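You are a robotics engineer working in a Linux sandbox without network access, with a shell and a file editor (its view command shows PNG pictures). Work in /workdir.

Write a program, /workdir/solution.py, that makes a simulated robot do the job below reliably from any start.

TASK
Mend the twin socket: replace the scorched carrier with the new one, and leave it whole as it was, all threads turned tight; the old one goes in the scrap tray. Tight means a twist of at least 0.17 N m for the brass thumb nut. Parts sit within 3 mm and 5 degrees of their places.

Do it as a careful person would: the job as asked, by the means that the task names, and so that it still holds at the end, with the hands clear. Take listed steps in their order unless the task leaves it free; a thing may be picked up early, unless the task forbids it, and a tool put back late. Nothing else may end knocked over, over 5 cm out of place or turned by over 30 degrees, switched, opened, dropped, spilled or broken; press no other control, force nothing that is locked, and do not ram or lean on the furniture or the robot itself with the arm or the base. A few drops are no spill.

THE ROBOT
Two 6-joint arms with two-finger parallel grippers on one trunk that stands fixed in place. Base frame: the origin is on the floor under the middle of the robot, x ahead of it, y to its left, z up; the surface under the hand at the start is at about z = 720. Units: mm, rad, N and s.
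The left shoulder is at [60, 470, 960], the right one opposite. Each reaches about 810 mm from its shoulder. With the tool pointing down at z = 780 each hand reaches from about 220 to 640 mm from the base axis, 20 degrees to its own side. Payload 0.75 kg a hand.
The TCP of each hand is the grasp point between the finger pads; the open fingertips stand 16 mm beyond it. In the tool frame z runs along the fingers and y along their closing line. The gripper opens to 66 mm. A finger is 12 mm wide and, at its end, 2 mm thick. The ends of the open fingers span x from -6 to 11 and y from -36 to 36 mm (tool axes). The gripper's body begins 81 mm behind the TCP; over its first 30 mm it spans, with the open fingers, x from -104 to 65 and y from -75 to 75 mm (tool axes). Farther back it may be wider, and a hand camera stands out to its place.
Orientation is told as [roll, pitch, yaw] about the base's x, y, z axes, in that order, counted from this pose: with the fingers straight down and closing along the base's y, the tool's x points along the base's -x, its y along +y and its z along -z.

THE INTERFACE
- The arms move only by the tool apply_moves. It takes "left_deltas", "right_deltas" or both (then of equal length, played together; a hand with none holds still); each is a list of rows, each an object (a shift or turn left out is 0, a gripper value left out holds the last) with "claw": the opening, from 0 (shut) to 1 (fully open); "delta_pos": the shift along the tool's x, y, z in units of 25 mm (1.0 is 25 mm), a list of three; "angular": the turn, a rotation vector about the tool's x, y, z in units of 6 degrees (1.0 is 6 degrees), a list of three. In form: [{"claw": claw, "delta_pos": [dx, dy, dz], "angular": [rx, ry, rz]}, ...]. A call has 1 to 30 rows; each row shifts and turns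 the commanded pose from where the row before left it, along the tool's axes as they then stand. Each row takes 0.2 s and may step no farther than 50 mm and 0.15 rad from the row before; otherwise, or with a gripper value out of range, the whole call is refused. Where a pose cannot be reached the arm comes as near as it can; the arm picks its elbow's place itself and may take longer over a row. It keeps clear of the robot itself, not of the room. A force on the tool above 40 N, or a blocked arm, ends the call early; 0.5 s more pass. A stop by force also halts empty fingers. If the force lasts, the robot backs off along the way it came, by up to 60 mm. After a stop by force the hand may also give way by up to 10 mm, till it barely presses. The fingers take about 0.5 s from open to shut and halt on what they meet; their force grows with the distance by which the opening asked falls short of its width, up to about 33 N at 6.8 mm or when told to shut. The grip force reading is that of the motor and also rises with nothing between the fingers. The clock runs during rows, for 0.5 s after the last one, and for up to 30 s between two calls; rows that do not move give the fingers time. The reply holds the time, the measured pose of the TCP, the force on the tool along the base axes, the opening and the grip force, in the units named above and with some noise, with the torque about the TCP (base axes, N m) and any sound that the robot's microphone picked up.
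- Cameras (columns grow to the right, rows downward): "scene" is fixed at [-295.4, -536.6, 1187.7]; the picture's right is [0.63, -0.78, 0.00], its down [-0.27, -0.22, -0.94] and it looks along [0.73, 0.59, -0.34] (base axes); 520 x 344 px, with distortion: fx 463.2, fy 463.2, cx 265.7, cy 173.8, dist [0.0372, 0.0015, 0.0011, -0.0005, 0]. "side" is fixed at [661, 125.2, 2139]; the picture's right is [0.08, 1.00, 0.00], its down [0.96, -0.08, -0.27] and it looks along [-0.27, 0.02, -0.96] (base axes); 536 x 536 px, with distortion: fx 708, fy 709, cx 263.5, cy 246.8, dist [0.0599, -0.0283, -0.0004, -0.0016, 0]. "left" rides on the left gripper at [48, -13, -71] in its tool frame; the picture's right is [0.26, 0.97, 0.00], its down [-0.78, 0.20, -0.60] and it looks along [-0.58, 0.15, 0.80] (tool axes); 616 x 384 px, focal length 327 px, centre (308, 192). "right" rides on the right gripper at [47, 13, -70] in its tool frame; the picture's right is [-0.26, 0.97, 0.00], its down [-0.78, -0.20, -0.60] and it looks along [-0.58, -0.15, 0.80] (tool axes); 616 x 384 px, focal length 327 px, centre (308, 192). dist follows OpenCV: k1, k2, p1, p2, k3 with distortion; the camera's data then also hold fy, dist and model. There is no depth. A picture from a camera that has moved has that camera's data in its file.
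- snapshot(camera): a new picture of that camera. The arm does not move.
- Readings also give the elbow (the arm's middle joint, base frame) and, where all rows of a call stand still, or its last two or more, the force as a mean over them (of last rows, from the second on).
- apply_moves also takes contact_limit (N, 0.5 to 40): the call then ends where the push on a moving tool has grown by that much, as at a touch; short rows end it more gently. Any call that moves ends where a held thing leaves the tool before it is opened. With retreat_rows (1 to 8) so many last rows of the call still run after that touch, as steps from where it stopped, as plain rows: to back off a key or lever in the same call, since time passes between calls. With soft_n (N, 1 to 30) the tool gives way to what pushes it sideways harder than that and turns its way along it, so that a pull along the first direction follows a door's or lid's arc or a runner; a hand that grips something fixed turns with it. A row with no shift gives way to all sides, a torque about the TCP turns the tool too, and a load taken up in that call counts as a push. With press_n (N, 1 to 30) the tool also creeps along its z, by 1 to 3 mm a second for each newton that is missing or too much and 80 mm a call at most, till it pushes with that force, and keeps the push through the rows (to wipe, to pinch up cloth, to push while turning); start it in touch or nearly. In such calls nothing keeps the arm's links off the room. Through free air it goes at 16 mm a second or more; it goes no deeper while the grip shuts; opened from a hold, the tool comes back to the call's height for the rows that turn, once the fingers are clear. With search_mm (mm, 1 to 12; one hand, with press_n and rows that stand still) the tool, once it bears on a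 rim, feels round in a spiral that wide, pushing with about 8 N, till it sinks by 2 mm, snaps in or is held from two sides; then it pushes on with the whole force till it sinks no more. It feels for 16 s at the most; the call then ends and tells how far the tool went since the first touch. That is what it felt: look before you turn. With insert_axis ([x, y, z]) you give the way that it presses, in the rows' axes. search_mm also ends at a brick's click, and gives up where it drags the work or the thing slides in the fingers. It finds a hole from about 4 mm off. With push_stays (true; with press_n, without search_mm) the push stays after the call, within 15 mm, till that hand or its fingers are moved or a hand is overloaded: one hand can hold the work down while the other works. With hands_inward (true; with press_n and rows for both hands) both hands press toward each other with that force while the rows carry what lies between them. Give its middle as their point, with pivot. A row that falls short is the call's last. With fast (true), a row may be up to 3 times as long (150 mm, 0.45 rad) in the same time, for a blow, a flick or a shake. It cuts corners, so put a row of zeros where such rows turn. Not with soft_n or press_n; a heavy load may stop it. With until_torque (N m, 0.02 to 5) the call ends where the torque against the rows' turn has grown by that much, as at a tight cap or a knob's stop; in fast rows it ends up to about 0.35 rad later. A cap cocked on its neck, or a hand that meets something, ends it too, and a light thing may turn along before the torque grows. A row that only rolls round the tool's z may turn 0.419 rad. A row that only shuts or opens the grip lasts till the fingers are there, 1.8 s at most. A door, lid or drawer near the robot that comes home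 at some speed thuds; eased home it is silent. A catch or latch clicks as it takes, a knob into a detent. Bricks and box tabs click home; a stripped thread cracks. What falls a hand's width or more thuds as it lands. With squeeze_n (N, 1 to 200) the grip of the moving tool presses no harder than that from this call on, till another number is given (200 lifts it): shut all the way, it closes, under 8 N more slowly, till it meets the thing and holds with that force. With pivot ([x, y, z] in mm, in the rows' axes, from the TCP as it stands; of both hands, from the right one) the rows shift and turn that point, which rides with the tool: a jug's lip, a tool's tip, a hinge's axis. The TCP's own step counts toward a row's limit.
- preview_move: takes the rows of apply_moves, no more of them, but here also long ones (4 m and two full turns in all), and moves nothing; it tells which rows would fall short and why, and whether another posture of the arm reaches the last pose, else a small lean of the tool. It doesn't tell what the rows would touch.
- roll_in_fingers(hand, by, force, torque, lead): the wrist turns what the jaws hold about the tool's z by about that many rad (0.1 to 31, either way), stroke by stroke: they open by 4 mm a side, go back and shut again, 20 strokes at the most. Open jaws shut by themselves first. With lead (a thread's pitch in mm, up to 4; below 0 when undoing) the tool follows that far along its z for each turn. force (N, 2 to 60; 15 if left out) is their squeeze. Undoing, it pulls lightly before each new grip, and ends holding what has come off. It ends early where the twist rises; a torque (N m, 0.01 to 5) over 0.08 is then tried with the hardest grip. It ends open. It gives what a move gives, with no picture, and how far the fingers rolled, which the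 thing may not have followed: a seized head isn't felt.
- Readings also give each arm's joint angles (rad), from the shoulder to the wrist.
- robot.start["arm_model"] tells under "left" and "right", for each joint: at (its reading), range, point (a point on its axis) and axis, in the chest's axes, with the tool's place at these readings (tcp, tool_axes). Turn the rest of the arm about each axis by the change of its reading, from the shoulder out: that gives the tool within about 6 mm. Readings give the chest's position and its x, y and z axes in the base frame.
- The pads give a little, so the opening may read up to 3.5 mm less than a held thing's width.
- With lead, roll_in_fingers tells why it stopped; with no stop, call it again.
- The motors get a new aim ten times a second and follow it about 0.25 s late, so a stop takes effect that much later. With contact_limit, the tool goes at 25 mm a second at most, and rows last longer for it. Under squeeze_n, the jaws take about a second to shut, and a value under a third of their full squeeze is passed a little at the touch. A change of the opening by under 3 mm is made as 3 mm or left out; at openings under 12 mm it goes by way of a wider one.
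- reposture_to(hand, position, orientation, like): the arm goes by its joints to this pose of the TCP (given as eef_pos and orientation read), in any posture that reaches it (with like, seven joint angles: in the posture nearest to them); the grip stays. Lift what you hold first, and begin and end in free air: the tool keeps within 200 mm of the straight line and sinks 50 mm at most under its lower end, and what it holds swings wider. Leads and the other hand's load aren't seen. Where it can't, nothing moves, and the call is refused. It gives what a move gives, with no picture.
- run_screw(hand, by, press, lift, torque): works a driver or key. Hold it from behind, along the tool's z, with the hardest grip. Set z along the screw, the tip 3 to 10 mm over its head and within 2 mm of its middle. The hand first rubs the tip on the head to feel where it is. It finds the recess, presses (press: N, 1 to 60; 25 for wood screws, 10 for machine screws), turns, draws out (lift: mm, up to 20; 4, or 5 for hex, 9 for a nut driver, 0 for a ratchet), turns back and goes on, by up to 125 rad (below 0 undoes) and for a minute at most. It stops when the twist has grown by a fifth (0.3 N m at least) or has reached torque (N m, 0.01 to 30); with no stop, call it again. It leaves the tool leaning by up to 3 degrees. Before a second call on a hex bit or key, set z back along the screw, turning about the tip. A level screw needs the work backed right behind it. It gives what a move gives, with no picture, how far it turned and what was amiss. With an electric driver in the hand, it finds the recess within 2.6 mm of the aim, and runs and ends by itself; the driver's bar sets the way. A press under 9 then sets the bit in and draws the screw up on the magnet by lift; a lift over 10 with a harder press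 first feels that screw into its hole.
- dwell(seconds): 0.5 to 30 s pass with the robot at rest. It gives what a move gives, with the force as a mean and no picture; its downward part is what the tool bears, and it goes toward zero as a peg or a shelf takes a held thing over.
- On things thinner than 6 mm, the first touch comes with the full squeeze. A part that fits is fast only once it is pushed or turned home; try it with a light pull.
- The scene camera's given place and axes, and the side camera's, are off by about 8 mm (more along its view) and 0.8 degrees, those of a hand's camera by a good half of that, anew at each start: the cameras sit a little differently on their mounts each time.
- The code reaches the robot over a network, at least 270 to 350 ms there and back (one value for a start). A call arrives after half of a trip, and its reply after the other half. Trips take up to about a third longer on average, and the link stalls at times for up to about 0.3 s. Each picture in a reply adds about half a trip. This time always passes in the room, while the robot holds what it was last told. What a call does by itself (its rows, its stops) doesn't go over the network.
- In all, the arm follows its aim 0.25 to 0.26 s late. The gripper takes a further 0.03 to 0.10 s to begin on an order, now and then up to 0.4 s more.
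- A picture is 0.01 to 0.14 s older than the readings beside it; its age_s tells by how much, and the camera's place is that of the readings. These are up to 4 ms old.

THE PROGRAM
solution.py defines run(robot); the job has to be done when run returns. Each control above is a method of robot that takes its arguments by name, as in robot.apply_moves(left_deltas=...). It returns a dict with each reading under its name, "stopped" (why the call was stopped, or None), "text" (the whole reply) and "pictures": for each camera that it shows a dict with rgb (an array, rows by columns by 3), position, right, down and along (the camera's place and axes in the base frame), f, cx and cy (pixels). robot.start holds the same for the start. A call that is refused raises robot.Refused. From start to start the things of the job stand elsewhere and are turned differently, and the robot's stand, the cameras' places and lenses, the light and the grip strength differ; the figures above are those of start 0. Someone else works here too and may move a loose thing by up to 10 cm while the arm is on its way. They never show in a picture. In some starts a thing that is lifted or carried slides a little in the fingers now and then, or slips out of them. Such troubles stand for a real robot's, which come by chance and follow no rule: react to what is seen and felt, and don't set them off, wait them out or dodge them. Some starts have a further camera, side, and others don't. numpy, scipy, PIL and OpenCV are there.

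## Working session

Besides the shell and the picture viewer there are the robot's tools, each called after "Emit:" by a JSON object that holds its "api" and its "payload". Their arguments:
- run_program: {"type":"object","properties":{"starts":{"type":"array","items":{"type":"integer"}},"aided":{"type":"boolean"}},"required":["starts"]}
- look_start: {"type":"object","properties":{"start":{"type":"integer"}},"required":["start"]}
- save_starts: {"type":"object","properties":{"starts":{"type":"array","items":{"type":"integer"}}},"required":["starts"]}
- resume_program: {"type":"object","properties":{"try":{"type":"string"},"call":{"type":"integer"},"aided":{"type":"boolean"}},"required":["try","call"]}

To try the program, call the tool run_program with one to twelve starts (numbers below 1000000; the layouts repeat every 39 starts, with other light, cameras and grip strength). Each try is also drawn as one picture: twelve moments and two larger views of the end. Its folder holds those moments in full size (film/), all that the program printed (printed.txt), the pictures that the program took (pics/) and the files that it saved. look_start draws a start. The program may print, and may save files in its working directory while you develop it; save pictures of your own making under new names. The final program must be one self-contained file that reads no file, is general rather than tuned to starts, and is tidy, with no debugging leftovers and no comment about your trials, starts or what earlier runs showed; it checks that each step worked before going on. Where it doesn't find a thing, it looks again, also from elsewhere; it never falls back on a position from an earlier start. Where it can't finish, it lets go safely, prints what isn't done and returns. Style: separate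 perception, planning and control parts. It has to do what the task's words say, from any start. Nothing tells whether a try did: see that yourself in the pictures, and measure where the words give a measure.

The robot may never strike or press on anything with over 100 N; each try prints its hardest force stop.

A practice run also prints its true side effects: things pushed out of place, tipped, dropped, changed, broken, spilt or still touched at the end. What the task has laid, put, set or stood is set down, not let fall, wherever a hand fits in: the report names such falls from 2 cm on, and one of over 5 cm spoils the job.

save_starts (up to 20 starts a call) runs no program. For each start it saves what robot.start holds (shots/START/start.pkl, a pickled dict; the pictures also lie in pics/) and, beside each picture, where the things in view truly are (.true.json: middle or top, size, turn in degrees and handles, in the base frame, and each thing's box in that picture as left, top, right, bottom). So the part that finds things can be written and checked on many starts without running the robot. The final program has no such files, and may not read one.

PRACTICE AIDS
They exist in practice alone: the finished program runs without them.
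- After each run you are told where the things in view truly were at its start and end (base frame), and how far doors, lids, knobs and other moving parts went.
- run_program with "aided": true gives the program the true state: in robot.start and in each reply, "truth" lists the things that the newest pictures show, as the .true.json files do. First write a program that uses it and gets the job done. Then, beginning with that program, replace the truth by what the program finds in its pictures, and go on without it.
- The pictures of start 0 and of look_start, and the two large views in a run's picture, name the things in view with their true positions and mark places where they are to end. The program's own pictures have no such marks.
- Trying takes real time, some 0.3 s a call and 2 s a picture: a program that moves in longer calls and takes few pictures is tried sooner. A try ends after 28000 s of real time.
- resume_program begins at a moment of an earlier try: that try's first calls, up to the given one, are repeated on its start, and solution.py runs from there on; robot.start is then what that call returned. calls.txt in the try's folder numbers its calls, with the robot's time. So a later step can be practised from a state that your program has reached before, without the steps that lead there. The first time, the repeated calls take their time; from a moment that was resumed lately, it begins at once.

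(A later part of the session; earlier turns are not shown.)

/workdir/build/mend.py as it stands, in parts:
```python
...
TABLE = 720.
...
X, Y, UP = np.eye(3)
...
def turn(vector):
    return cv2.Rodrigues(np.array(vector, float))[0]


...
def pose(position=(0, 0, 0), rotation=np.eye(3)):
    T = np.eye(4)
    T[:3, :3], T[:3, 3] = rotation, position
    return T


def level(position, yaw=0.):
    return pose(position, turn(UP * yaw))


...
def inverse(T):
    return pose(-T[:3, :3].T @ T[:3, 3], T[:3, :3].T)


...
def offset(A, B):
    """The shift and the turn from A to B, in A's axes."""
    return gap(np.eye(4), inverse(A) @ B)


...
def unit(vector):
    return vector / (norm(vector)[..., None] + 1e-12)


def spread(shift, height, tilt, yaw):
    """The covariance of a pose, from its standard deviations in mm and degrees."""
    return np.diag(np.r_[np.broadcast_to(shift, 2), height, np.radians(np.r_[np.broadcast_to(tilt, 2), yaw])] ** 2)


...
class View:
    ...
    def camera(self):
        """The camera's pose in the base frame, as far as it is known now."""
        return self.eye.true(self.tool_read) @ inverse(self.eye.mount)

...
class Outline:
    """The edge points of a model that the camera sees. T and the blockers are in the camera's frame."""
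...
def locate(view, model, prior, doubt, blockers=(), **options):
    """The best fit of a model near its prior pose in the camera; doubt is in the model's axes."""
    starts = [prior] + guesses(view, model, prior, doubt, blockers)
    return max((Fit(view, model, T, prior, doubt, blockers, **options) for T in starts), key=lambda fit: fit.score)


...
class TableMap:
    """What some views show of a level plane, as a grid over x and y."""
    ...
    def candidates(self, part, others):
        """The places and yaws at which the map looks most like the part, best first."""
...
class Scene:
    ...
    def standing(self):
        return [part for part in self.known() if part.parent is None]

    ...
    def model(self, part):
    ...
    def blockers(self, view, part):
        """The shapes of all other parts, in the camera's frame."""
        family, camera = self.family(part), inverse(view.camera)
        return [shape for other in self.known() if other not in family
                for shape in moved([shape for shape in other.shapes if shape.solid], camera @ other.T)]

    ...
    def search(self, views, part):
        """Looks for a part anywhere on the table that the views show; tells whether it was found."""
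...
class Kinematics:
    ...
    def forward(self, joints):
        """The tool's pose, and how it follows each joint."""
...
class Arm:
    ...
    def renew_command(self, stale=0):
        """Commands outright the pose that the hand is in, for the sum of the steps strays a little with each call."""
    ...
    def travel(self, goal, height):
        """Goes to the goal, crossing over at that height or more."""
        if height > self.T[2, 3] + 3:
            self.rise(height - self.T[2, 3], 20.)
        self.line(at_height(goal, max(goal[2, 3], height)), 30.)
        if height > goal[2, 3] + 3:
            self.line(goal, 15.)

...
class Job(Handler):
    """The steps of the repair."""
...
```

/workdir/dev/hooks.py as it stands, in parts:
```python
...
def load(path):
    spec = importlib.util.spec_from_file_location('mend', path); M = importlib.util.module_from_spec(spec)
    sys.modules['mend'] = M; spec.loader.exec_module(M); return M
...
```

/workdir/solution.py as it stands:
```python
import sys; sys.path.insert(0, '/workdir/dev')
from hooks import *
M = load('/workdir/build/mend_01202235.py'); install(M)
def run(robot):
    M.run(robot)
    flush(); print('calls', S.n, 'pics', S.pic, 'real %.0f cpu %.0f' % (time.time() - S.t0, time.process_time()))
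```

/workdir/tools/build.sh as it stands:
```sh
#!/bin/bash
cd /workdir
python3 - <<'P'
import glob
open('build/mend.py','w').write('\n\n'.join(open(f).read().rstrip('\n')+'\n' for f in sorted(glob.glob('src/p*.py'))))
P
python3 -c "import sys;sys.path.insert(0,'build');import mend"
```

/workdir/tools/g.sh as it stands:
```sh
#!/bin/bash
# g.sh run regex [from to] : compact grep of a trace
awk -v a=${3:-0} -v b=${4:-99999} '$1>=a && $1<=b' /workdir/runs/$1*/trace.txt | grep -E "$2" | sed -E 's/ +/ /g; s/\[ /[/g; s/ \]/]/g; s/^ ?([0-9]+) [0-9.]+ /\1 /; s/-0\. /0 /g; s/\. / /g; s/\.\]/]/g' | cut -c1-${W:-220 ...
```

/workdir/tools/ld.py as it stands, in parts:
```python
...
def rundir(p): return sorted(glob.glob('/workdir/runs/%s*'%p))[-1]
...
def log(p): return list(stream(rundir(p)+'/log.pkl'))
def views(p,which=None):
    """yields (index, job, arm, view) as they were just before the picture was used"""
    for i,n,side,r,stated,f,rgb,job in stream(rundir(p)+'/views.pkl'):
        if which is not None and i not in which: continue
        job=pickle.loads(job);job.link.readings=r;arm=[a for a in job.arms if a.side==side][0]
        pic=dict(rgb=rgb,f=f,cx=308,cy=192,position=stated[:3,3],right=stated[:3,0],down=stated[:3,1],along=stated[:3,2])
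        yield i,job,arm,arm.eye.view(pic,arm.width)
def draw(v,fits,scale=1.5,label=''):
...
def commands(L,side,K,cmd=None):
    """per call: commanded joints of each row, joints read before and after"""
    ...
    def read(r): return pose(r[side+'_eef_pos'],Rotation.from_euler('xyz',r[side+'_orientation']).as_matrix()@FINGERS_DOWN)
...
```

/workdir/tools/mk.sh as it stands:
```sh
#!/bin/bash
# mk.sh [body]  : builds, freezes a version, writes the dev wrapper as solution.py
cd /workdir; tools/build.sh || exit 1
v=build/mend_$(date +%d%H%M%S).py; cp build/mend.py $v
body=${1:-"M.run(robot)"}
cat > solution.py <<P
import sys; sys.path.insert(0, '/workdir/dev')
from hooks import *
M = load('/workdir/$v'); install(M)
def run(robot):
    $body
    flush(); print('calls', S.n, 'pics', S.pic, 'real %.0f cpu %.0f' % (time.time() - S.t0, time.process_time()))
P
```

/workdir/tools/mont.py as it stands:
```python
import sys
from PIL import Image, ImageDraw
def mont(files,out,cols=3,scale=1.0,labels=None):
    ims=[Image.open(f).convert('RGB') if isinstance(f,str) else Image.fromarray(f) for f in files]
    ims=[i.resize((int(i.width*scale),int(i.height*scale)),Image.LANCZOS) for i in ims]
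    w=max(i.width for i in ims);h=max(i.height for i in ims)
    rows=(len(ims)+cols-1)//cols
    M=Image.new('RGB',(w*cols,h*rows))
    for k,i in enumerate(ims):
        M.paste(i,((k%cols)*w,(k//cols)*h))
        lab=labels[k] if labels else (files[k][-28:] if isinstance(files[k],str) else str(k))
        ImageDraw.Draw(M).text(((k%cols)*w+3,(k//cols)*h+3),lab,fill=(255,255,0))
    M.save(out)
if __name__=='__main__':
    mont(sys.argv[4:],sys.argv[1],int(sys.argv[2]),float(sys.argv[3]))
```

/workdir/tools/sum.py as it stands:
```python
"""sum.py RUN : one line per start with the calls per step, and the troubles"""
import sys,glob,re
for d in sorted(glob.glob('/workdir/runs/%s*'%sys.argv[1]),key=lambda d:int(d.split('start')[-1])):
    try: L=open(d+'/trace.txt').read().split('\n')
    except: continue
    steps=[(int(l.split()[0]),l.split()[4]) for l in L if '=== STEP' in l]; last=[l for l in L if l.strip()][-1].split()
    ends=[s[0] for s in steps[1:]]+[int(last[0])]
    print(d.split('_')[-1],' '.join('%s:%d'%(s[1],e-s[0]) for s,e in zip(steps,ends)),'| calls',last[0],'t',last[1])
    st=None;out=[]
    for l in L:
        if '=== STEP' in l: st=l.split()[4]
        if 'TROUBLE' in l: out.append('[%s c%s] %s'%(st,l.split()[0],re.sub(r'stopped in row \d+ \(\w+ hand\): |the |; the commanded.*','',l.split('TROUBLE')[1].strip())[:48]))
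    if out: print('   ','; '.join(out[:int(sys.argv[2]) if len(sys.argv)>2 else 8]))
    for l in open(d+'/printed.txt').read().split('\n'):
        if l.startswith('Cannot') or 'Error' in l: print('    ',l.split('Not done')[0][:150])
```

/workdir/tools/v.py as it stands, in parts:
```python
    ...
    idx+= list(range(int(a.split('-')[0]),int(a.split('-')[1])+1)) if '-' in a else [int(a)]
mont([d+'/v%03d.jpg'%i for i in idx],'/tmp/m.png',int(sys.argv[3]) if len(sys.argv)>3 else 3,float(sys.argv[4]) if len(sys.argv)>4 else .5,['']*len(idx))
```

```bash
cd /workdir && python3 tools/sum.py 027; for s in 33 0 6; do echo == $s; W=200 tools/g.sh 027_start$s "new carrier|plan grasp|TROUBLE" | tail -9; done
```

```text
start0 0:30 1:0 2:85 3:96 4:40 5:33 6:12 | calls 296 t 571.8
    [6 c292] new carrier was not where it had been
     Cannot seat the new carrier: the new carrier is out of reach. 
start6 0:30 1:0 2:90 3:109 4:31 5:33 6:4 | calls 297 t 545.5
     Cannot seat the new carrier: the new carrier is out of reach. 
start19 0:30 1:27 2:97 3:87 4:31 5:33 6:48 7:46 8:42 9:33 10:58 11:177 12:131 13:24 14:27 | calls 891 t 1608.0
start20 0:30 1:0 2:84 3:94 4:31 5:38 6:42 7:33 8:40 9:34 10:70 11:131 12:142 13:34 14:4 | calls 807 t 1441.8
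start21 0:30 1:0 2:99 3:87 4:29 5:31 6:49 7:35 8:39 9:32 10:49 11:134 12:136 13:25 14:4 | calls 779 t 1394.7
start24 0:30 1:26 2:89 3:88 4:32 5:35 6:41 7:156 8:42 9:32 10:98 11:227 12:135 13:23 14:27 | calls 1081 t 1968.7
    [7 c442] contact bar did not go in
start29 0:30 1:65 2:87 3:87 4:30 5:30 6:60 7:40 8:46 9:33 10:48 11:138 12:12 | calls 706 t 1232.9
    [1 c39] fingers did not get round thumb nut; [1 c49] fingers did not get round thumb nut; [12 c703] thumb nut was not where it had been
     Cannot screw a thumb nut on: the thumb nut is out of reach. 
start33 0:30 1:23 2:101 3:86 4:37 5:33 6:3 | calls 313 t 572.2
     Cannot seat the new carrier: the new carrier is out of reach. 
== 33
240 plan grasp (0.26,left,[0 0 37]) lean 0
277 plan grasp (0.35,left,[0 0 21]) lean 0
310 >fit new carrier socket ([0 0 20],[0 0 20])
310 >fetch new carrier socket ([0 0 20],[0 0 20])
310 plan grasp (0.29,left,[0 0 21]) lean 0
310 plan grasp (1115.59,left,[5.5 0 19.5]) lean 30
310 plan grasp (1039.56,right,[-5.5 0 19.5]) lean 30
310 >park new carrier left
310 plan grasp (1039.56,right,[-5.5 0 19.5]) lean 30
== 0
292 search new carrier ok 0.98/58 d [-3.3 76.2 2.1 0.9 3.7 -8.3] local [213.1 266.3 722.1] TRUE [218, 268, 728] y-111 t0 err [-4.9 -1.8 2.6] 0.0
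292 !!! TROUBLE the new carrier was not where it had been
292 >fit new carrier socket ([0 0 20],[0 0 20])
292 >fetch new carrier socket ([0 0 20],[0 0 20])
292 plan grasp (1.70,right,[4.3 0 20.1]) lean 23
292 plan grasp (1097.19,left,[5.5 0 19.5]) lean 30
292 plan grasp (1096.75,left,[5.5 0 19.5]) lean 30
292 >park new carrier right
292 plan grasp (1096.75,left,[5.5 0 19.5]) lean 30
== 6
229 plan grasp (1.68,left,[4.3 0 36.1]) lean 23
260 plan grasp (1.73,left,[4.3 0 20.1]) lean 23
293 >fit new carrier socket ([0 0 20],[0 0 20])
293 >fetch new carrier socket ([0 0 20],[0 0 20])
293 plan grasp (1.53,left,[-3 0 20.6]) lean 16
293 plan grasp (1060.18,left,[-4.3 0 20.1]) lean 23
293 plan grasp (1059.81,left,[-4.3 0 20.1]) lean 23
293 >park new carrier left
293 plan grasp (1059.81,left,[-4.3 0 20.1]) lean 23
```

```bash
cd /workdir && cat dev/exp4.py; cat runs/026*/printed.txt | head -50 | cut -c1-220; W=220 tools/g.sh 027_start33 "search|track" 0 31
```

```text
from hooks import *
import re
def go(M, robot):
    job = M.Job(robot); arm = job.arms[0]; UP = M.UP
    arm.travel(M.pose((330, 200, 950), M.FINGERS_DOWN), 950); arm.renew_command()
    first = True
    def preview(poses):
        rows = []; c = arm.command
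        for T in poses:
            s = M.offset(c, T); rows.append({'delta_pos': (s[:3] / 25).tolist(), 'angular': (s[3:] / np.radians(6)).tolist()}); c = T
        return robot.preview_move(left_deltas=rows)['text']
    for y, yaw, lean in ((150, 0, 0), (150, -90, 0), (150, 90, 0), (150, -45, 0), (150, -135, 0), (150, 180, 0), (330, 0, 0), (330, -90, 0), (40, -90, 0), (150, 0, 20), (150, -90, 20)):
        R = M.turn(UP * np.radians(yaw if yaw != 180 else -179)) @ M.FINGERS_DOWN @ M.turn(M.Y * np.radians(lean)); out = []
        for z in (740, 760, 780, 800, 820, 850):
            xs = np.arange(330, 170, -6)
            t = preview([M.pose((330, y, 900), R)] + [M.pose((x, y, z), R) for x in xs])
            if first: tr(t[:900]); first = False
            m = re.search(r'rows? (\d+)', t)
            out.append('%d:%s' % (z, xs[int(m.group(1)) - 2] if m else '-'))
        tr('EXP', y, yaw, lean, *out)
calls 3 pics 0 real 25 cpu 1
23 search socket ok 0.08/356 d local [578.7 175 720.1] TRUE [571, 165, 757] y-92 t0 err [7.7 10 0.1] 1.1
23 search scrap tray ok 0.28/73 d local [440.5 -147 720.1] TRUE [417, -148, 734] y-121 t0 err [23.5 1 0.1] 0.6
23 search new carrier ok 0.81/210 d local [614.3 -172.2 726] TRUE [355, 330, 734] y56 t8 err [263.9 -502.5 -0.8] 45.3
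25 track socket ok 0.84/361 d [-13.7 4 0 0 0 -2.2] eye [1.9 -1.4 -3.4 0.2 0.7 -0.6] TRUE [571, 165, 757] y-92 t0 err [3.4 -3.6 0.1] -1.1
30 track socket ok 0.75/348 d [2.4 0.8 0 0 0 0.6] eye [1.3 -0.6 -1.2 -3.2 1.4 -1] TRUE [571, 165, 757] y-92 t0 err [2.8 -1.1 0.1] -0.5
```

View /workdir/runs/027_start6/film.png

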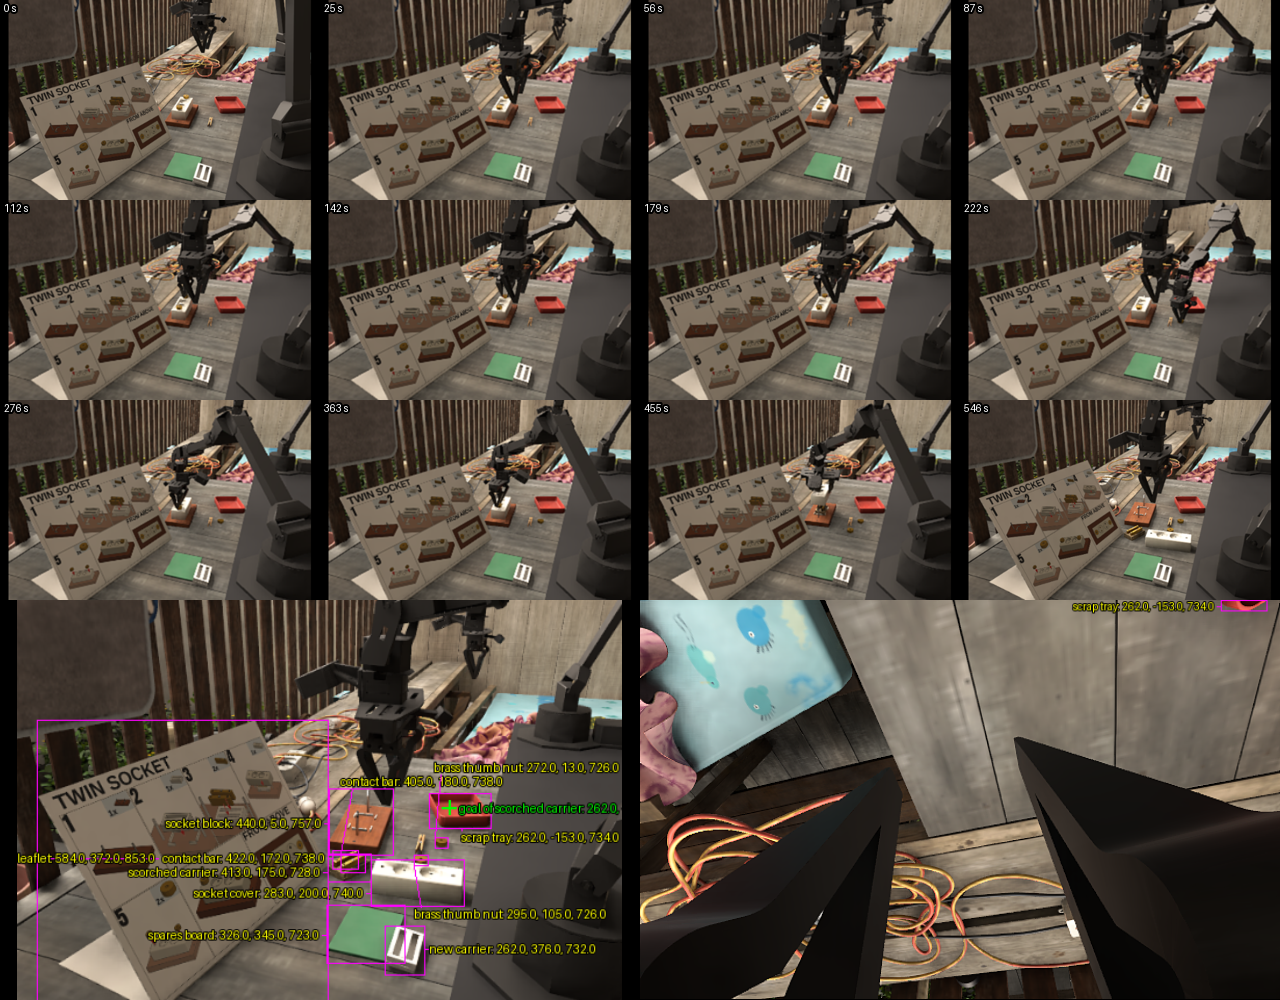

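```bash
cd /workdir && grep -h EXP runs/026*/trace.txt | cut -c12-; head -12 runs/026*/trace.txt | cut -c1-700; cat tools/ld.py | head -50; W=220 tools/g.sh 027_start6 "search|track" 0 31
```

```text
  EXP 150 0 0 740:240 760:234 780:198 800:192 820:186 850:180
  EXP 150 -90 0 740:246 760:246 780:234 800:228 820:222 850:210
  EXP 150 90 0 740:246 760:246 780:234 800:228 820:222 850:210
  EXP 150 -45 0 740:234 760:234 780:234 800:222 820:216 850:204
  EXP 150 -135 0 740:258 760:234 780:234 800:228 820:216 850:198
  EXP 150 180 0 740:276 760:198 780:198 800:192 820:186 850:174
  EXP 330 0 0 740:234 760:228 780:198 800:192 820:186 850:180
  EXP 330 -90 0 740:246 760:246 780:234 800:228 820:222 850:210
  EXP 40 -90 0 740:246 760:246 780:234 800:228 820:222 850:210
  EXP 150 0 20 740:204 760:180 780:186 800:186 820:186 850:180
  EXP 150 -90 20 740:246 760:246 780:234 800:228 820:222 850:210
   2    3.5  travel 2 h 950 left [-0.1  0.2 -0.8] posture [426.1   1.2   0.8] l at [330.1 199.8 950.8] q7 0.78 F [10.5 -8.9  0.2] Mz -0.08 w 66.0
   3    4.5  left hand would fall short: row 17, 18, 19, 20, 21, 22, 23, 24, 25, 26, 27, 28 (row 17: the arm would meet the robot's body; short by 3.0 mm and 0.0 rad; no clear posture reaches the last pose from here)
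   3    4.5  EXP 150 0 0 740:240 760:234 780:198 800:192 820:186 850:180
   3    4.5  EXP 150 -90 0 740:246 760:246 780:234 800:228 820:222 850:210
   3    4.5  EXP 150 90 0 740:246 760:246 780:234 800:228 820:222 850:210
   3    4.5  EXP 150 -45 0 740:234 760:234 780:234 800:222 820:216 850:204
   3    4.5  EXP 150 -135 0 740:258 760:234 780:234 800:228 820:216 850:198
   3    4.5  EXP 150 180 0 740:276 760:198 780:198 800:192 820:186 850:174
   3    4.5  EXP 330 0 0 740:234 760:228 780:198 800:192 820:186 850:180
   3    4.5  EXP 330 -90 0 740:246 760:246 780:234 800:228 820:222 850:210
   3    4.5  EXP 40 -90 0 740:246 760:246 780:234 800:228 820:222 850:210
   3    4.5  EXP 150 0 20 740:204 760:180 780:186 800:186 820:186 850:180
import sys,pickle,glob,time
sys.path.insert(0,'/workdir/dev');sys.path.insert(0,'/workdir/tools')
import hooks
M=hooks.load('/workdir/build/mend.py');globals().update({k:v for k,v in vars(M).items() if not k.startswith('__')})
from mont import mont
np.set_printoptions(precision=1,suppress=True,linewidth=220)
def rundir(p): return sorted(glob.glob('/workdir/runs/%s*'%p))[-1]
def stream(path):
    with open(path,'rb') as f:
        while True:
            try: yield pickle.load(f)
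            except EOFError: return
def log(p): return list(stream(rundir(p)+'/log.pkl'))
def views(p,which=None):
    """yields (index, job, arm, view) as they were just before the picture was used"""
    for i,n,side,r,stated,f,rgb,job in stream(rundir(p)+'/views.pkl'):
        if which is not None and i not in which: continue
        job=pickle.loads(job);job.link.readings=r;arm=[a for a in job.arms if a.side==side][0]
        pic=dict(rgb=rgb,f=f,cx=308,cy=192,position=stated[:3,3],right=stated[:3,0],down=stated[:3,1],along=stated[:3,2])
        yield i,job,arm,arm.eye.view(pic,arm.width)
def draw(v,fits,scale=1.5,label=''):
    im=cv2.resize(v.rgb.astype(np.uint8),None,fx=scale,fy=scale,interpolation=cv2.INTER_CUBIC)
    for f in fits:
        label+=' %.2f'%f.share
        if not f.count: continue
        for uv,h in zip(v.project(apply(f.T,f.outline.points)),f.hit):
            x,y=((uv+.5)*scale).astype(int);im[max(y,0):max(y+2,0),max(x,0):max(x+2,0)]=(0,200,255) if h>.4 else (255,0,255)
    cv2.putText(im,label,(4,18),0,.6,(255,255,0),2)
    return im
def commands(L,side,K,cmd=None):
    """per call: commanded joints of each row, joints read before and after"""
    out=[];q=None
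    def read(r): return pose(r[side+'_eef_pos'],Rotation.from_euler('xyz',r[side+'_orientation']).as_matrix()@FINGERS_DOWN)
    for n,c,k,r in L:
        if 'time_s' not in r: continue
        qa=K.solve(read(r),np.array(r[side+'_joint angles'])[K.JOINTS]);rows=[];q=qa if q is None else q
        if c=='reposture_to' and k['hand']==side: cmd=pose(k['position'],Rotation.from_euler('xyz',k['orientation']).as_matrix()@FINGERS_DOWN);rows=[K.solve(cmd,qa)]
        elif c=='apply_moves' and side+'_deltas' in k and cmd is not None:
            qq=q
            for row in k[side+'_deltas']:
                cmd=nudged(cmd,np.r_[np.array(row.get('delta_pos',[0,0,0]))*25,np.array(row.get('angular',[0,0,0]))*np.radians(6)]);qq=K.solve(cmd,qq);rows.append(qq)
            if r['stopped']: cmd=read(r)
        if rows: out.append((n,np.array(rows),q,qa,r,k))
        q=qa
    return out
from scipy.spatial import cKDTree
def calibrate(build,par,free,data,iters=4,psd=1.5):
    """data: dicts with V, prior, doubt, blockers"""
    par=dict(par);p0=dict(par)
    for it in range(iters):
23 search socket ok 0.39/286 d local [419.2 14.7 720.1] TRUE [433, 10, 757] y-86 t0 err [-13.8 4.7 0.1] 1.6
23 search scrap tray ok 0.29/71 d local [253.7 -143 720.1] TRUE [262, -153, 734] y-68 t0 err [-8.3 10 0.1] 1.9
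23 search new carrier ok 0.37/210 d local [271.7 374.2 720.8] TRUE [262, 376, 732] y-87 t9 err [7.3 -2.3 -3] 0.4
25 track socket ok 0.84/345 d [-3.8 -11.4 0 0 0 -2.4] eye [-1.1 -0.1 0.2 -1 -0.2 -2.6] TRUE [433, 10, 757] y-86 t0 err [-1.1 2.2 0.1] -0.9
30 track socket ok 0.74/380 d [-1.9 1.8 0 0 0 0.3] eye [1.1 4.2 -0.6 1.1 1.2 0.5] TRUE [433, 10, 757] y-86 t0 err [-2.8 0.2 0.1] -0.5
```

```bash
cd /workdir && cat > dev/exp5.py <<'E'
from hooks import *
import re
def go(M, robot):
    job = M.Job(robot); arm = job.arms[0]; UP = M.UP
    arm.travel(M.pose((330, 200, 950), M.FINGERS_DOWN), 950); arm.renew_command()
    def preview(poses):
        rows = []; c = arm.command
        for T in poses:
            s = M.offset(c, T); rows.append({'delta_pos': (s[:3] / 25).tolist(), 'angular': (s[3:] / np.radians(6)).tolist()}); c = T
        return robot.preview_move(left_deltas=rows)['text']
    rng = np.random.default_rng(1); out = []
    for i in range(450):
        yaw, lean, side = rng.uniform(-110, 110) + 180 * (i % 5 == 0), rng.uniform(-15, 40), rng.uniform(-22, 22) * (i % 2)
        z = 738 + 70 * rng.uniform() ** 2; y = rng.uniform(120, 420)
        R = M.turn(UP * np.radians(yaw)) @ M.FINGERS_DOWN @ M.turn(M.Y * np.radians(lean)) @ M.turn(M.X * np.radians(side))
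        xs = np.arange(310, 165, -5)
        t = preview([M.pose((330, y, 900), R)] + [M.pose((x, y, z), R) for x in xs])
        out.append((yaw, lean, side, y, z, R, t))
    pickle.dump(out, open('exp.pkl', 'wb'))
E
tools/mk.sh "import exp5; exp5.go(M, robot)"; W=200 tools/g.sh 027_start29 "thumb nut|TROUBLE|plan" 690 710 | cut -c1-190; W=150 tools/g.sh 027_start29 "plan parking|>drag|>stradd|TROUBLE|lower|track" 30 100 | head -30
```

```text
692 >nut_height left thumb nut
693 measure thumb nut ok 0.84/70 d [-0.1 0.1 0.5 0 -0.1 0] local [-60.1 0.1 60.6] TRUE [273, 52, 786] y135 t0 err [1 6.5 0.8] -44.5
694 >screw_on thumb nut
694 >nut_arm thumb nut
694 >fit thumb nut socket [.]
694 >fetch thumb nut socket [.]
694 plan grasp (0.00,left,[0 0 20.8]) lean 0
694 plan grasp (3.55,left,[0 0 20.8]) lean 0
694 plan grasp (3.55,left,[0 0 20.8]) lean 0
694 >reach_for left thumb nut [0 0 20.8]
699 track thumb nut FAIL 0.28/75 d [0 0 0 0 0 0] eye [2.1 12 0.2 0 2 3.5] TRUE [210, -14, 726] y-161 t0 err [53.3 -36.8 0] -13.3
699 >find left thumb nut
703 search thumb nut ok 0.40/77 d [44.1 -48.5 0.1 0 0 54.3] local [214.6 -6.9 720.1] TRUE [210, -14, 726] y-161 t0 err [4.6 7.1 0.1] 41.0
703 !!! TROUBLE the thumb nut was not where it had been
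703 >screw_on thumb nut
703 >nut_arm thumb nut
703 >fit thumb nut socket [.]
703 >fetch thumb nut socket [.]
703 plan grasp (0.00,left,[0 0 20.8]) lean 0
703 plan grasp (1115.83,left,[0 0 20.8]) lean 0
703 plan grasp (1115.57,right,[0 0 20.8]) lean 0
703 >park thumb nut left
703 plan grasp (1115.57,right,[0 0 20.8]) lean 0
30 track socket ok 0.84/340 d [-0.9 0.2 0 0 0 -0.3] eye [-1.4 6.9 -0.1 -0.1 2.4 0.9] TRUE [223, 104, 757] y-91 t0 err [-0.9 2.4 0.1] -1.0
30 >straddle left thumb nut 0
33 track socket ok 0.79/163 d [-0.4 0 0 0 0 -0.1] eye [-1.5 8.4 -0.8 -0.2 2.3 1] TRUE [223, 104, 757] y-91 t0 err [-1 2 0.1] -1.1
36 track socket ok 0.71/153 d [0.2 0.2 0 0 0 0] eye [-1.1 8.1 -0.4 -0.1 2.6 1] TRUE [223, 104, 757] y-91 t0 err [-1.2 2.2 0.1] -1.1
38 lower 2 left [-0.3 0 5.7 0.5 0.5 -0.2] l at [219.3 46.2 806.6] q7 0.00 F [-2.5 6.9 2.5] Mz -0.01 w 36.0 
39 !!! TROUBLE the fingers did not get round the thumb nut
39 >straddle left thumb nut 0
43 track socket ok 0.82/164 d [0 0 0 0 0 0] eye [-1.2 8.2 -0.5 -0.1 2.5 1.1] TRUE [223, 104, 757] y-91 t0 err [-1.2 2.2 0.1] -1.1
46 track socket ok 0.72/154 d [-0.1 0.1 0 0 0 0] eye [-0.8 8.5 -0.4 -0.2 2.7 1.1] TRUE [223, 104, 757] y-91 t0 err [-1.2 2.2 0.1] -1.0
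48 lower 2 left [-0.2 -1 4.7 -6.6 0.9 -2.3] l at [219.5 45.2 805.6] q7 -0.01 F [-1.1 0.4 4.9] Mz 0.01 w 36.0 
49 !!! TROUBLE the fingers did not get round the thumb nut
49 >straddle left thumb nut 0
53 track socket ok 0.81/167 d [-0.1 0.1 0 0 0 0] eye [-1.2 8.3 -0.3 -0.2 2.6 1.2] TRUE [223, 104, 757] y-91 t0 err [-1.3 2.1 0.1] -1.0
62 track socket ok 0.70/151 d [0 0 0 0 0 -0] eye [-1.2 8.3 -0.3 -0.2 2.7 1.1] TRUE [223, 104, 757] y-91 t0 err [-1.3 2.1 0.1] -1.0
64 lower 2 left [0.7 0.2 4 0.2 -1.6 -1.3] l at [220.3 46.3 804.9] q7 -0.00 F [-1.2 4.1 3.4] Mz 0.03 w 36.0 
71 >drag left thumb nut [276.3 126 720.1]
78 track socket ok 0.90/153 d [0.5 -0.2 0 0.1 0 0.7] eye [-1.2 8.1 -0.4 -0.3 2.6 1.1] TRUE [268, 121, 757] y-89 t0 err [-1 1.9 0] -2.0
78 >straddle left thumb nut 0
83 track socket ok 0.91/208 d [0.3 -0.3 0 0 0 0.6] eye [0.9 7.2 -0.5 -0.5 2.3 1.9] TRUE [268, 121, 757] y-89 t0 err [-0.8 2.1 0] -1.4
87 track socket ok 0.85/174 d [0 0 0 0.1 0 -0] eye [1.3 7.5 -0.7 -0.6 2.2 1.9] TRUE [268, 121, 757] y-89 t0 err [-0.8 2.1 0] -1.4
89 lower 2 left [-0.5 0.1 -0.5 1.4 2.9 1.8] l at [267.2 183.2 800.4] q7 -0.01 F [-1.3 0.6 4.5] Mz 0.01 w 36.3 
89 >drag left thumb nut [277.9 126 720]
95 track socket ok 0.75/199 d [-0.1 -1.3 0 0.1 0 0.7] eye [0.9 7.6 -0.7 -0.6 2.2 1.9] TRUE [274, 123, 757] y-89 t0 err [-1.1 2.1 -0] -1.4
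95 >straddle left thumb nut -2.36
99 track socket ok 0.82/273 d [0 0 0 0 0 0.1] eye [-0.2 7.4 -0.7 0.5 3.2 1.6] TRUE [274, 123, 757] y-89 t0 err [-1.1 2.2 0] -1.3
```

Emit:
{"api": "run_program", "payload": {"starts": [7], "aided": true}}

```text
start 7: the program ran to its end; ended at 163 s after 453 calls; force stops 0; side effects: none; picture: runs/028_start7/film.png
truly, at the start (base frame, mm): socket block middle [381.0, 194.0, 757.0], turned -73.0 degrees; new carrier middle [344.0, 386.0, 734.0], turned -21.0 degrees; socket cover middle [381.0, 194.0, 760.0], turned -73.0 degrees; contact bar middle [390.0, 197.0, 758.0], turned -73.0 degrees; brass thumb nut middle [364.0, 252.0, 786.0], turned -73.0 degrees; brass thumb nut middle [398.0, 137.0, 786.0], turned -73.0 degrees; scrap tray top [413.0, -138.0, 724.0], turned -72.0 degrees; spares board middle [392.0, 383.0, 723.0], turned -92.0 degrees; clothes peg middle [410.0, 30.0, 725.0], turned -85.0 degrees; scrap tray middle [413.0, -138.0, 734.0], turned -72.0 degrees; leaflet middle [626.0, 345.0, 853.0], turned -93.0 degrees; tape drawer middle [403.0, 331.0, 606.0], slid to 0.0 (shut 0.0, open 260.0); cream plug of the power strip middle [685.0, -35.0, 743.0], turned -139.0 degrees; tool drawer middle [403.0, -206.0, 606.0], slid to 0.0 (shut 0.0, open 260.0)
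truly, at the end (base frame, mm): socket block middle [381.0, 194.0, 757.0], turned -73.0 degrees; new carrier middle [344.0, 386.0, 734.0], turned -21.0 degrees; socket cover middle [381.0, 194.0, 760.0], turned -73.0 degrees; contact bar middle [390.0, 197.0, 758.0], turned -73.0 degrees; brass thumb nut middle [364.0, 252.0, 786.0], turned -73.0 degrees; brass thumb nut middle [398.0, 137.0, 786.0], turned -73.0 degrees; scrap tray top [413.0, -138.0, 724.0], turned -72.0 degrees; clothes peg middle [410.0, 30.0, 725.0], turned -85.0 degrees; scrap tray middle [413.0, -138.0, 734.0], turned -72.0 degrees; spares board middle [392.0, 383.0, 723.0], turned -92.0 degrees; leaflet middle [626.0, 345.0, 853.0], turned -93.0 degrees; tape drawer middle [403.0, 331.0, 606.0], slid to 0.0 (shut 0.0, open 260.0); cream plug of the power strip middle [685.0, -35.0, 743.0], turned -139.0 degrees; tool drawer middle [403.0, -206.0, 606.0], slid to 0.0 (shut 0.0, open 260.0)
truly, parts that move: tape drawer slides from 0 (shut) to 260 (open) mm: 0 at the start, 0 to 0 on the way, 0 at the end; tool drawer slides from 0 (shut) to 260 (open) mm: 0 at the start, 0 to 0 on the way, 0 at the end
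calls 3 pics 0 real 191 cpu 3
```

```bash
cd /workdir && cat > /tmp/ko.py <<'E'
import pickle,re,numpy as np,collections
from scipy.optimize import least_squares
np.set_printoptions(precision=1,suppress=True,linewidth=200)
D=pickle.load(open('runs/028_start7/exp.pkl','rb'));xs=np.arange(310,165,-5);S=[];why=collections.Counter()
for yaw,lean,side,y,z,R,t in D:
    m=re.search(r'\(row (\d+): (.*?); short by ([\d.]+) mm and ([\d.]+)',t)
    if not m: why['none']+=1;S.append((R,y,z,None,yaw,lean,side));continue
    why[m.group(2)]+=1
    if 'body' in m.group(2) and int(m.group(1))>2: S.append((R,y,z,xs[int(m.group(1))-2]+min(float(m.group(3)),5),yaw,lean,side))
print(why);pickle.dump(S,open('/tmp/ko.pkl','wb'))
S=[s for s in S if s[3]];R=np.array([s[0] for s in S]);z=np.array([s[2] for s in S]);xb=np.array([s[3] for s in S]);print(len(S),xb.min(),xb.max())
def bound(p,n):
    # spheres against a box with edge (x0,z0)
    z0=p[0];c=p[1:].reshape(n,4);P=np.einsum('kij,nj->kni',R,c[:,:3]);h=np.maximum(P[...,2]+z[:,None]-z0,0)
    r=c[:,3];d=r**2-h**2
    return (150+np.where(d>0,np.sqrt(np.abs(d)),-3*np.sqrt(np.abs(d)))-P[...,0]).max(1)
rng=np.random.default_rng(0)
for n in (3,4,5,6):
    best=None
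    for k in range(60):
        c=np.c_[rng.uniform(-80,70,n),rng.uniform(-70,70,n),rng.uniform(-150,0,n),rng.uniform(20,70,n)]
        r=least_squares(lambda p:bound(p,n)-xb,np.r_[840,c.ravel()],loss='soft_l1',f_scale=2,max_nfev=60)
        if best is None or r.cost<best.cost: best=r
    e=bound(best.x,n)-xb;print(n,'z0 %.0f'%best.x[0],best.x[1:].reshape(n,4).round().astype(int).tolist(),'rms %.1f'%e.std(),np.percentile(e,[0,2,10,50,90,98,100]))
E
python3 /tmp/ko.py
```

```text
Counter({"the arm would meet the robot's body": 425, 'joint 6 at its end (1 is at the shoulder)': 21, 'the arm would meet the other arm': 4})
415 180.0 310.0
3 z0 824 [[11, -43, -35, 44], [-4, 26, -74, 78], [-5, -11, -96, 93]] rms 6.3 [-42.6 -16.3  -4.8  -0.    5.5  13.6  38.1]
4 z0 824 [[-1, -14, -95, 89], [-2, 30, -72, 74], [-107, 0, -120, 45], [11, -42, -35, 45]] rms 4.8 [-21.6  -7.8  -4.4  -0.    5.3  12.5  31.6]
5 z0 825 [[65, -11, -80, 27], [-2, -29, -89, 75], [-110, -2, -119, 42], [12, -44, -34, 43], [-2, 29, -73, 75]] rms 4.3 [-21.5  -7.1  -3.4   0.    4.7  12.3  21.8]
6 z0 823 [[6, -37, -42, 54], [-2, -36, -89, 70], [-106, 1, -120, 45], [5, 36, -49, 57], [67, -11, -79, 25], [1, 47, -86, 59]] rms 3.1 [-14.8  -6.2  -3.   -0.    3.5   6.6  14.3]
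```

```bash
cd /workdir && cat > /tmp/s1.py <<'E'
exec(open('tools/ld.py').read())
run=sys.argv[1]
V=list(views(run,range(1,9)));job=V[-1][1];sc=job.scene
vs=[]
for i,j,a,v in V:
    v.eye=[x for x in job.arms if x.side==a.side][0].eye; vs.append(v)
sc.search(vs,sc.block);sc.search(vs,sc.tray)
part=sc.new;others=sc.standing();model=sc.model(part);ims=[]
for eye in {v.eye:0 for v in vs}:
    own=[v for v in vs if v.eye is eye]
    for place,yaw in TableMap(own,TABLE+.8*17).candidates(part,others):
        T=level(np.r_[place,TABLE],yaw)
        view=max(own,key=lambda view:len(Outline(view,model,inverse(view.camera)@T).points))
        fit=locate(view,model,inverse(view.camera)@T,spread(7,6,7,5),sc.blockers(view,part))
        print(place,vs.index(view),'%.2f %d %.0f'%(fit.share,fit.count,fit.score),(view.camera@fit.T)[:3,3],'tilt %.0f'%np.degrees(np.arccos((view.camera@fit.T)[2,2])))
        if fit.share>.45: ims.append(draw(view,[fit],1.))
cv2.imwrite('/tmp/m.png',np.vstack([np.hstack((ims+[ims[0]*0]*4)[k:k+2]) for k in (0,2)])[...,::-1])
E
python3 /tmp/s1.py 027_start33
```

```text
[354. 342.] 0 0.75 210 102 [368.1 338.7 717.1] tilt 9
[342. 324.] 0 0.74 210 94 [365.7 337.7 720.3] tilt 7
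[366. 360.] 0 0.77 210 104 [369.8 339.2 714.8] tilt 9
[363. 321.] 0 0.30 210 8 [369.6 317.8 725.6] tilt 14
[ 672. -195.] 4 0.78 210 98 [ 667.3 -197.4  737.1] tilt 30
[ 471. -438.] 4 0.54 210 59 [ 474.5 -431.9  723.1] tilt 9
[ 675. -234.] 4 0.48 210 48 [ 670.  -238.7  720.7] tilt 7
[ 672. -174.] 4 0.81 210 105 [ 667.2 -172.3  737. ] tilt 30
```

View /tmp/m.png

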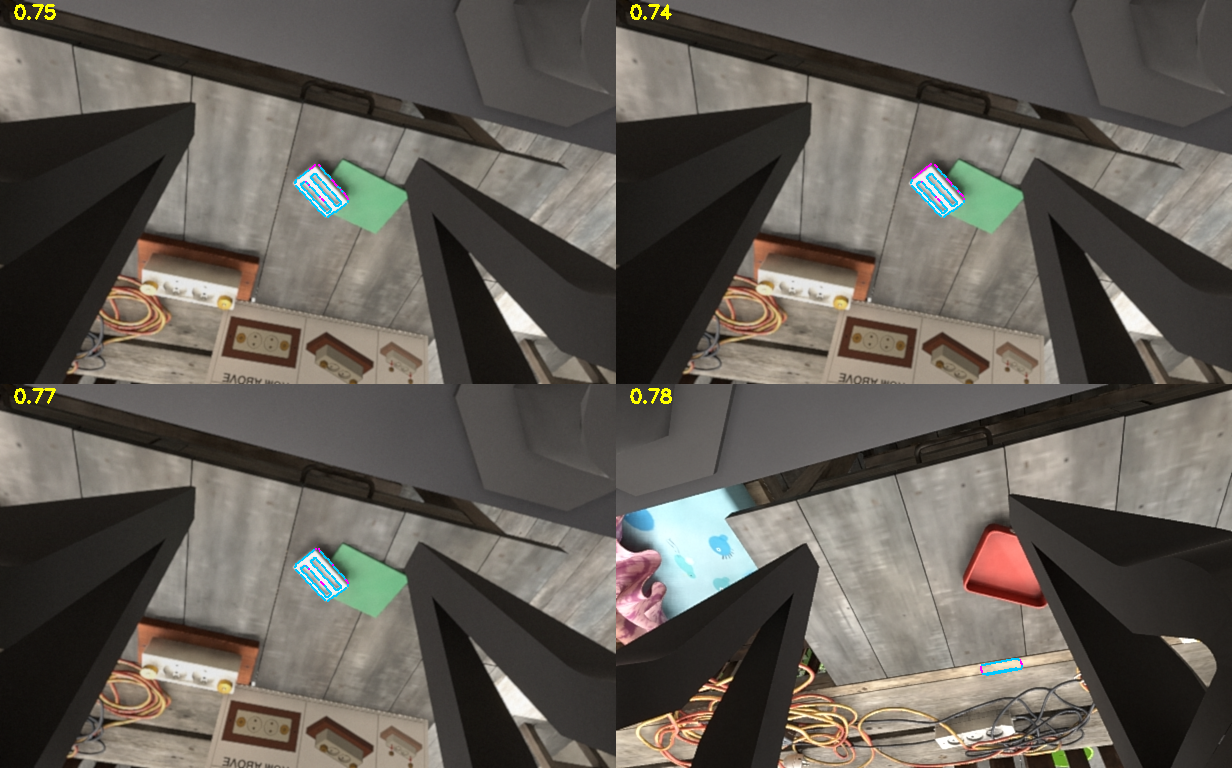

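```bash
cd /workdir && W=140 tools/g.sh 027_start24 "dip|stir|measure contact|TROUBLE|>insert" 345 445 | sed -E 's/TRUE \[([0-9, ]*)\] y(-?[0-9]+) t([0-9]+)/T[\1]\2\/\3/g; s/ er?r?.*//' | head -48
```

```text
367 measure contact bar ok 0.69/65 d [0.5 -0.2 1.2 -0.4 -0.7 -0.2] local [0.9 0.2 26.5] T[301, 10, 756]-45/1
367 >insert left new carrier ([0 9.5 8])
372 measure contact bar ok 0.76/63 d [0.2 0 -0.8 -0.6 -0.2 0] local [1.1 0 27.3] T[485, 146, 780]-75/0
377 measure contact bar ok 0.73/64 d [-0.3 0.2 1 0.1 0.1 -0.1] local [0.7 -0.2 26.4] T[489, 144, 771]-75/1
384 dip [-0.5 -0.7 9.3 0 0.3 -0] Fz 8 T[489, 145, 767]-74/1
385 stir [-1.4 -1.6 9.2 -0.2 0.2 0] Fz 8 T[490, 144, 767]-74/1
386 stir [-3.3 -3.7 9 -0.6 0.6 0.2] Fz 7 T[492, 143, 767]-74/0
388 measure contact bar ok 0.72/64 d [0 0 0.3 -0.1 -0.3 -0.1] local [0.7 0 26] T[493, 143, 774]-74/0
391 measure contact bar ok 0.78/64 d [0.1 0.2 0 -0.1 -0.3 -0] local [0.7 -0.2 26] T[490, 144, 771]-74/0
398 dip [-1.5 -1.9 9.3 -0.7 0.1 -0] Fz 6 T[490, 144, 767]-75/0
399 stir [-1.5 -1.6 9.4 -0.1 0.2 -0] Fz 6 T[490, 144, 767]-74/1
400 stir [-3.3 -2.8 9.1 -0.4 0.4 0.1] Fz 7 T[492, 143, 767]-74/0
402 measure contact bar ok 0.70/64 d [-0.2 -0.2 -0.1 -0.8 0.1 -0.1] local [0.5 0.2 26.2] T[491, 143, 774]-74/1
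409 dip [-0.5 0.1 9.2 -0.1 0 -0.2] Fz 8 T[489, 145, 767]-74/2
410 stir [-0.9 -1.1 9.2 -0.1 0.2 0.2] Fz 8 T[490, 145, 767]-74/1
411 stir [-1.8 -3.2 9 -0.5 0.3 0.1] Fz 7 T[493, 145, 767]-74/1
413 measure contact bar ok 0.69/64 d [0.5 -0.1 -0.1 -0.2 -0.1 -0.1] local [1.1 0.1 26.2] T[493, 144, 775]-74/1
416 measure contact bar ok 0.72/65 d [-0.6 -0.1 0.2 0 0 -0.1] local [0.4 0.1 26.1] T[489, 144, 771]-74/1
422 dip [-1.7 -1 9.1 0 0.3 0.1] Fz 7 T[488, 143, 767]-74/1
423 stir [-2.6 -2.4 9.1 -0.3 0.3 0] Fz 9 T[490, 143, 767]-74/1
424 stir [-3.9 -3.8 9.1 -0.6 0.5 -0.1] Fz 6 T[492, 142, 767]-74/0
426 measure contact bar ok 0.70/65 d [0.4 0.1 0.1 -0.2 0 -0] local [0.8 -0.1 25.9] T[492, 142, 773]-74/0
429 measure contact bar ok 0.75/65 d [0 0.1 -0.2 0 -0.1 -0.2] local [0.7 -0.1 26.1] T[490, 143, 770]-74/1
430 dip [-0.4 -1.1 9.3 -0.4 -0.2 -0] Fz 10 T[490, 143, 767]-74/1
431 stir [-1.8 -1.9 9.3 -0.2 0.2 -0] Fz 5 T[491, 143, 767]-74/1
432 stir [-1.8 -3 9.3 -0.2 0.2 -0] Fz 5 T[492, 143, 767]-74/1
434 measure contact bar ok 0.69/65 d [0 0.1 -0.1 -0.3 0.1 -0.2] local [0.7 -0.1 26.2] T[493, 144, 774]-74/0
438 measure contact bar ok 0.74/64 d [0.2 0.2 0.4 0 -0.4 -0.2] local [0.9 -0.2 25.8] T[489, 145, 771]-74/1
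439 dip [-0.6 -1.3 9.4 -0.1 0.1 -0] Fz 8 T[489, 146, 767]-74/1
440 stir [-1 -1.7 9.1 -0.1 0.1 0] Fz 10 T[490, 146, 767]-74/1
441 stir [-4.4 -4 9.5 -0.8 0.8 0] Fz 9 T[493, 143, 767]-74/0
442 !!! TROUBLE the contact bar did not go in
442 >insert left new carrier ([0 9.5 8])
```

```bash
cd /workdir && cat > /tmp/s2.py <<'E'
exec(open('tools/ld.py').read())
import re
for s in sys.argv[1:]:
    run='027_start'+s;L=log(run);job=next(views(run,[1]))[1]
    T=[l for l in open(rundir(run)+'/trace.txt') if re.search(r' (stir|dip) \[',l)]
    C={side:{c[0]:c for c in commands(L,side,a.kinematics)} for side,a in zip(('left','right'),job.arms)}
    for l in T[:int(26)]:
        n=int(l.split()[0]);side='left' if n in C['left'] else 'right'
        if n not in C[side]: continue
        _,rows,q0,q1,r,k=C[side][n];K=job.arms[side=='right'].kinematics
        T0,J=K.forward(q0);out=unit((T0[:3,3]-K.shoulder)*[1,1,0]);sd=np.cross(UP,out);d=K.forward(q1)[0][:3,3]-T0[:3,3]
        print(n,l.split()[2][:4],'dq',np.round((q1-q0)*1e3).astype(int),'cmd-q',np.round((rows[-1]-q1)*1e3).astype(int),'out/side/z %.1f %.1f %.1f'%(d@out,d@sd,d[2]),'F %.0f %.0f %.0f'%tuple(np.array(r[side+'_ft_force'])@np.c_[out,sd,UP]))
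    print('J out',J[:3].T@out,'J z',J[2],'J side',J[:3].T@sd)
E
python3 /tmp/s2.py 24
```

```text
334 dip dq [ 0  9  0  0 -1  0] cmd-q [ 0 -2 -6  0  0  0] out/side/z -1.7 -0.1 -5.0 F -3 -0 6
335 stir dq [ 0  1 -1  0 -1 -6] cmd-q [ 1 -1 -4 -3 -2  6] out/side/z 0.5 0.2 -0.2 F -7 1 5
336 stir dq [-1 10 -2 -2 -6  5] cmd-q [  2 -11  -3  -1   4   0] out/side/z -0.1 1.1 -4.7 F -0 -0 5
384 dip dq [ 0  6 -1 -2 -2 -1] cmd-q [ 0  3 -6  2  0  1] out/side/z -0.2 0.2 -2.7 F -13 -0 8
385 stir dq [ 2  3 -7 -6  1  6] cmd-q [ 0 -1  0  2  0 -1] out/side/z 1.2 0.0 -0.1 F -12 -1 8
386 stir dq [ 0  3 -4 -1 -8  2] cmd-q [ 0 -4 -3  3  8 -4] out/side/z 2.6 0.4 -0.2 F -3 -1 7
398 dip dq [ 0  5 -2 -1 -4  0] cmd-q [ 0  3 -5  1  2  0] out/side/z 0.5 0.1 -2.2 F -10 -0 6
399 stir dq [-4  4 -7 11  9 -7] cmd-q [ 1 -2  0 -1 -2  1] out/side/z 0.0 0.0 0.1 F -16 0 6
400 stir dq [ 1  4 -6 -2 -3  4] cmd-q [ 0 -6 -1  2  1 -3] out/side/z 2.0 -0.1 -0.3 F 7 -0 7
409 dip dq [ 0  7 -2  0  2  0] cmd-q [ 0  3 -5  0 -3  0] out/side/z -0.8 -0.2 -3.1 F -9 -1 8
410 stir dq [-2  2 -5  1  0  5] cmd-q [ 0  0 -2  0  0 -2] out/side/z 1.0 0.6 -0.0 F -4 -0 8
411 stir dq [-1  3 -4 -3 -4 -1] cmd-q [ 1 -2 -3  3  5 -1] out/side/z 1.8 1.1 -0.2 F -8 0 7
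422 dip dq [ 0  4 -1  0 -3  0] cmd-q [ 0  3 -7  0  2  0] out/side/z 0.3 -0.2 -2.0 F -18 -1 7
423 stir dq [ 1  3 -6 -5 -1  2] cmd-q [ 0 -5 -2  2 -1 -1] out/side/z 1.5 0.5 -0.0 F 8 0 9
424 stir dq [ 0  2 -3 -1 -5 -1] cmd-q [ 0 -6 -5  3  4  0] out/side/z 1.7 0.3 0.0 F 5 -0 6
430 dip dq [ 0  7 -1 -2 -3 -1] cmd-q [ 0  3 -7  2  2  1] out/side/z -0.2 0.2 -3.3 F 4 1 10
431 stir dq [-2  2 -4  7 -2 -5] cmd-q [ 0 -3 -3  1 -1  0] out/side/z 1.5 -0.1 0.0 F -17 -0 5
432 stir dq [-2  2 -5  0  2 -2] cmd-q [ 2 -5 -3  1 -3  2] out/side/z 0.6 1.0 0.0 F -6 1 5
439 dip dq [ 0  8 -1 -3 -5 -1] cmd-q [ 0  3 -7  3  4  1] out/side/z -0.0 0.4 -3.8 F -3 -0 8
440 stir dq [ 0  2 -3  0  1  1] cmd-q [ 1 -2 -4  1 -1  0] out/side/z 0.5 0.0 -0.3 F 6 1 10
441 stir dq [  1   1  -4  -1 -14   1] cmd-q [ 0 -2 -4  2 13 -1] out/side/z 3.7 -0.3 0.4 F 13 0 9
456 dip dq [-1  7 -3  1 -2 -3] cmd-q [ 1  1 -5 -1  1  3] out/side/z 0.2 0.1 -3.0 F -13 -1 7
457 stir dq [  3   1  -1  -9 -18   5] cmd-q [ 0 -9 -7  1  3  0] out/side/z 3.8 0.3 0.0 F -7 -0 4
458 stir dq [ 0  1 -1 -1 -7  2] cmd-q [  1 -10  -6   2  10  -2] out/side/z 1.6 0.3 -0.2 F 5 -0 5
470 dip dq [ 1  8 -6 -3  2  2] cmd-q [-1  0 -2  3 -2 -2] out/side/z 0.4 0.2 -2.4 F -17 0 8
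471 stir dq [-1  2 -4  0  0  1] cmd-q [ 0 -2 -3  1  1  0] out/side/z 1.1 0.6 -0.0 F 6 1 8
J out [   0.  -176.3 -332.5   10.9 -199.2    0. ] J z [  -0.  -538.9 -275.9   12.8   -6.7   -0. ] J side [-539.1   -4.6   -8.8 -174.8  -12.9    0.1]
```

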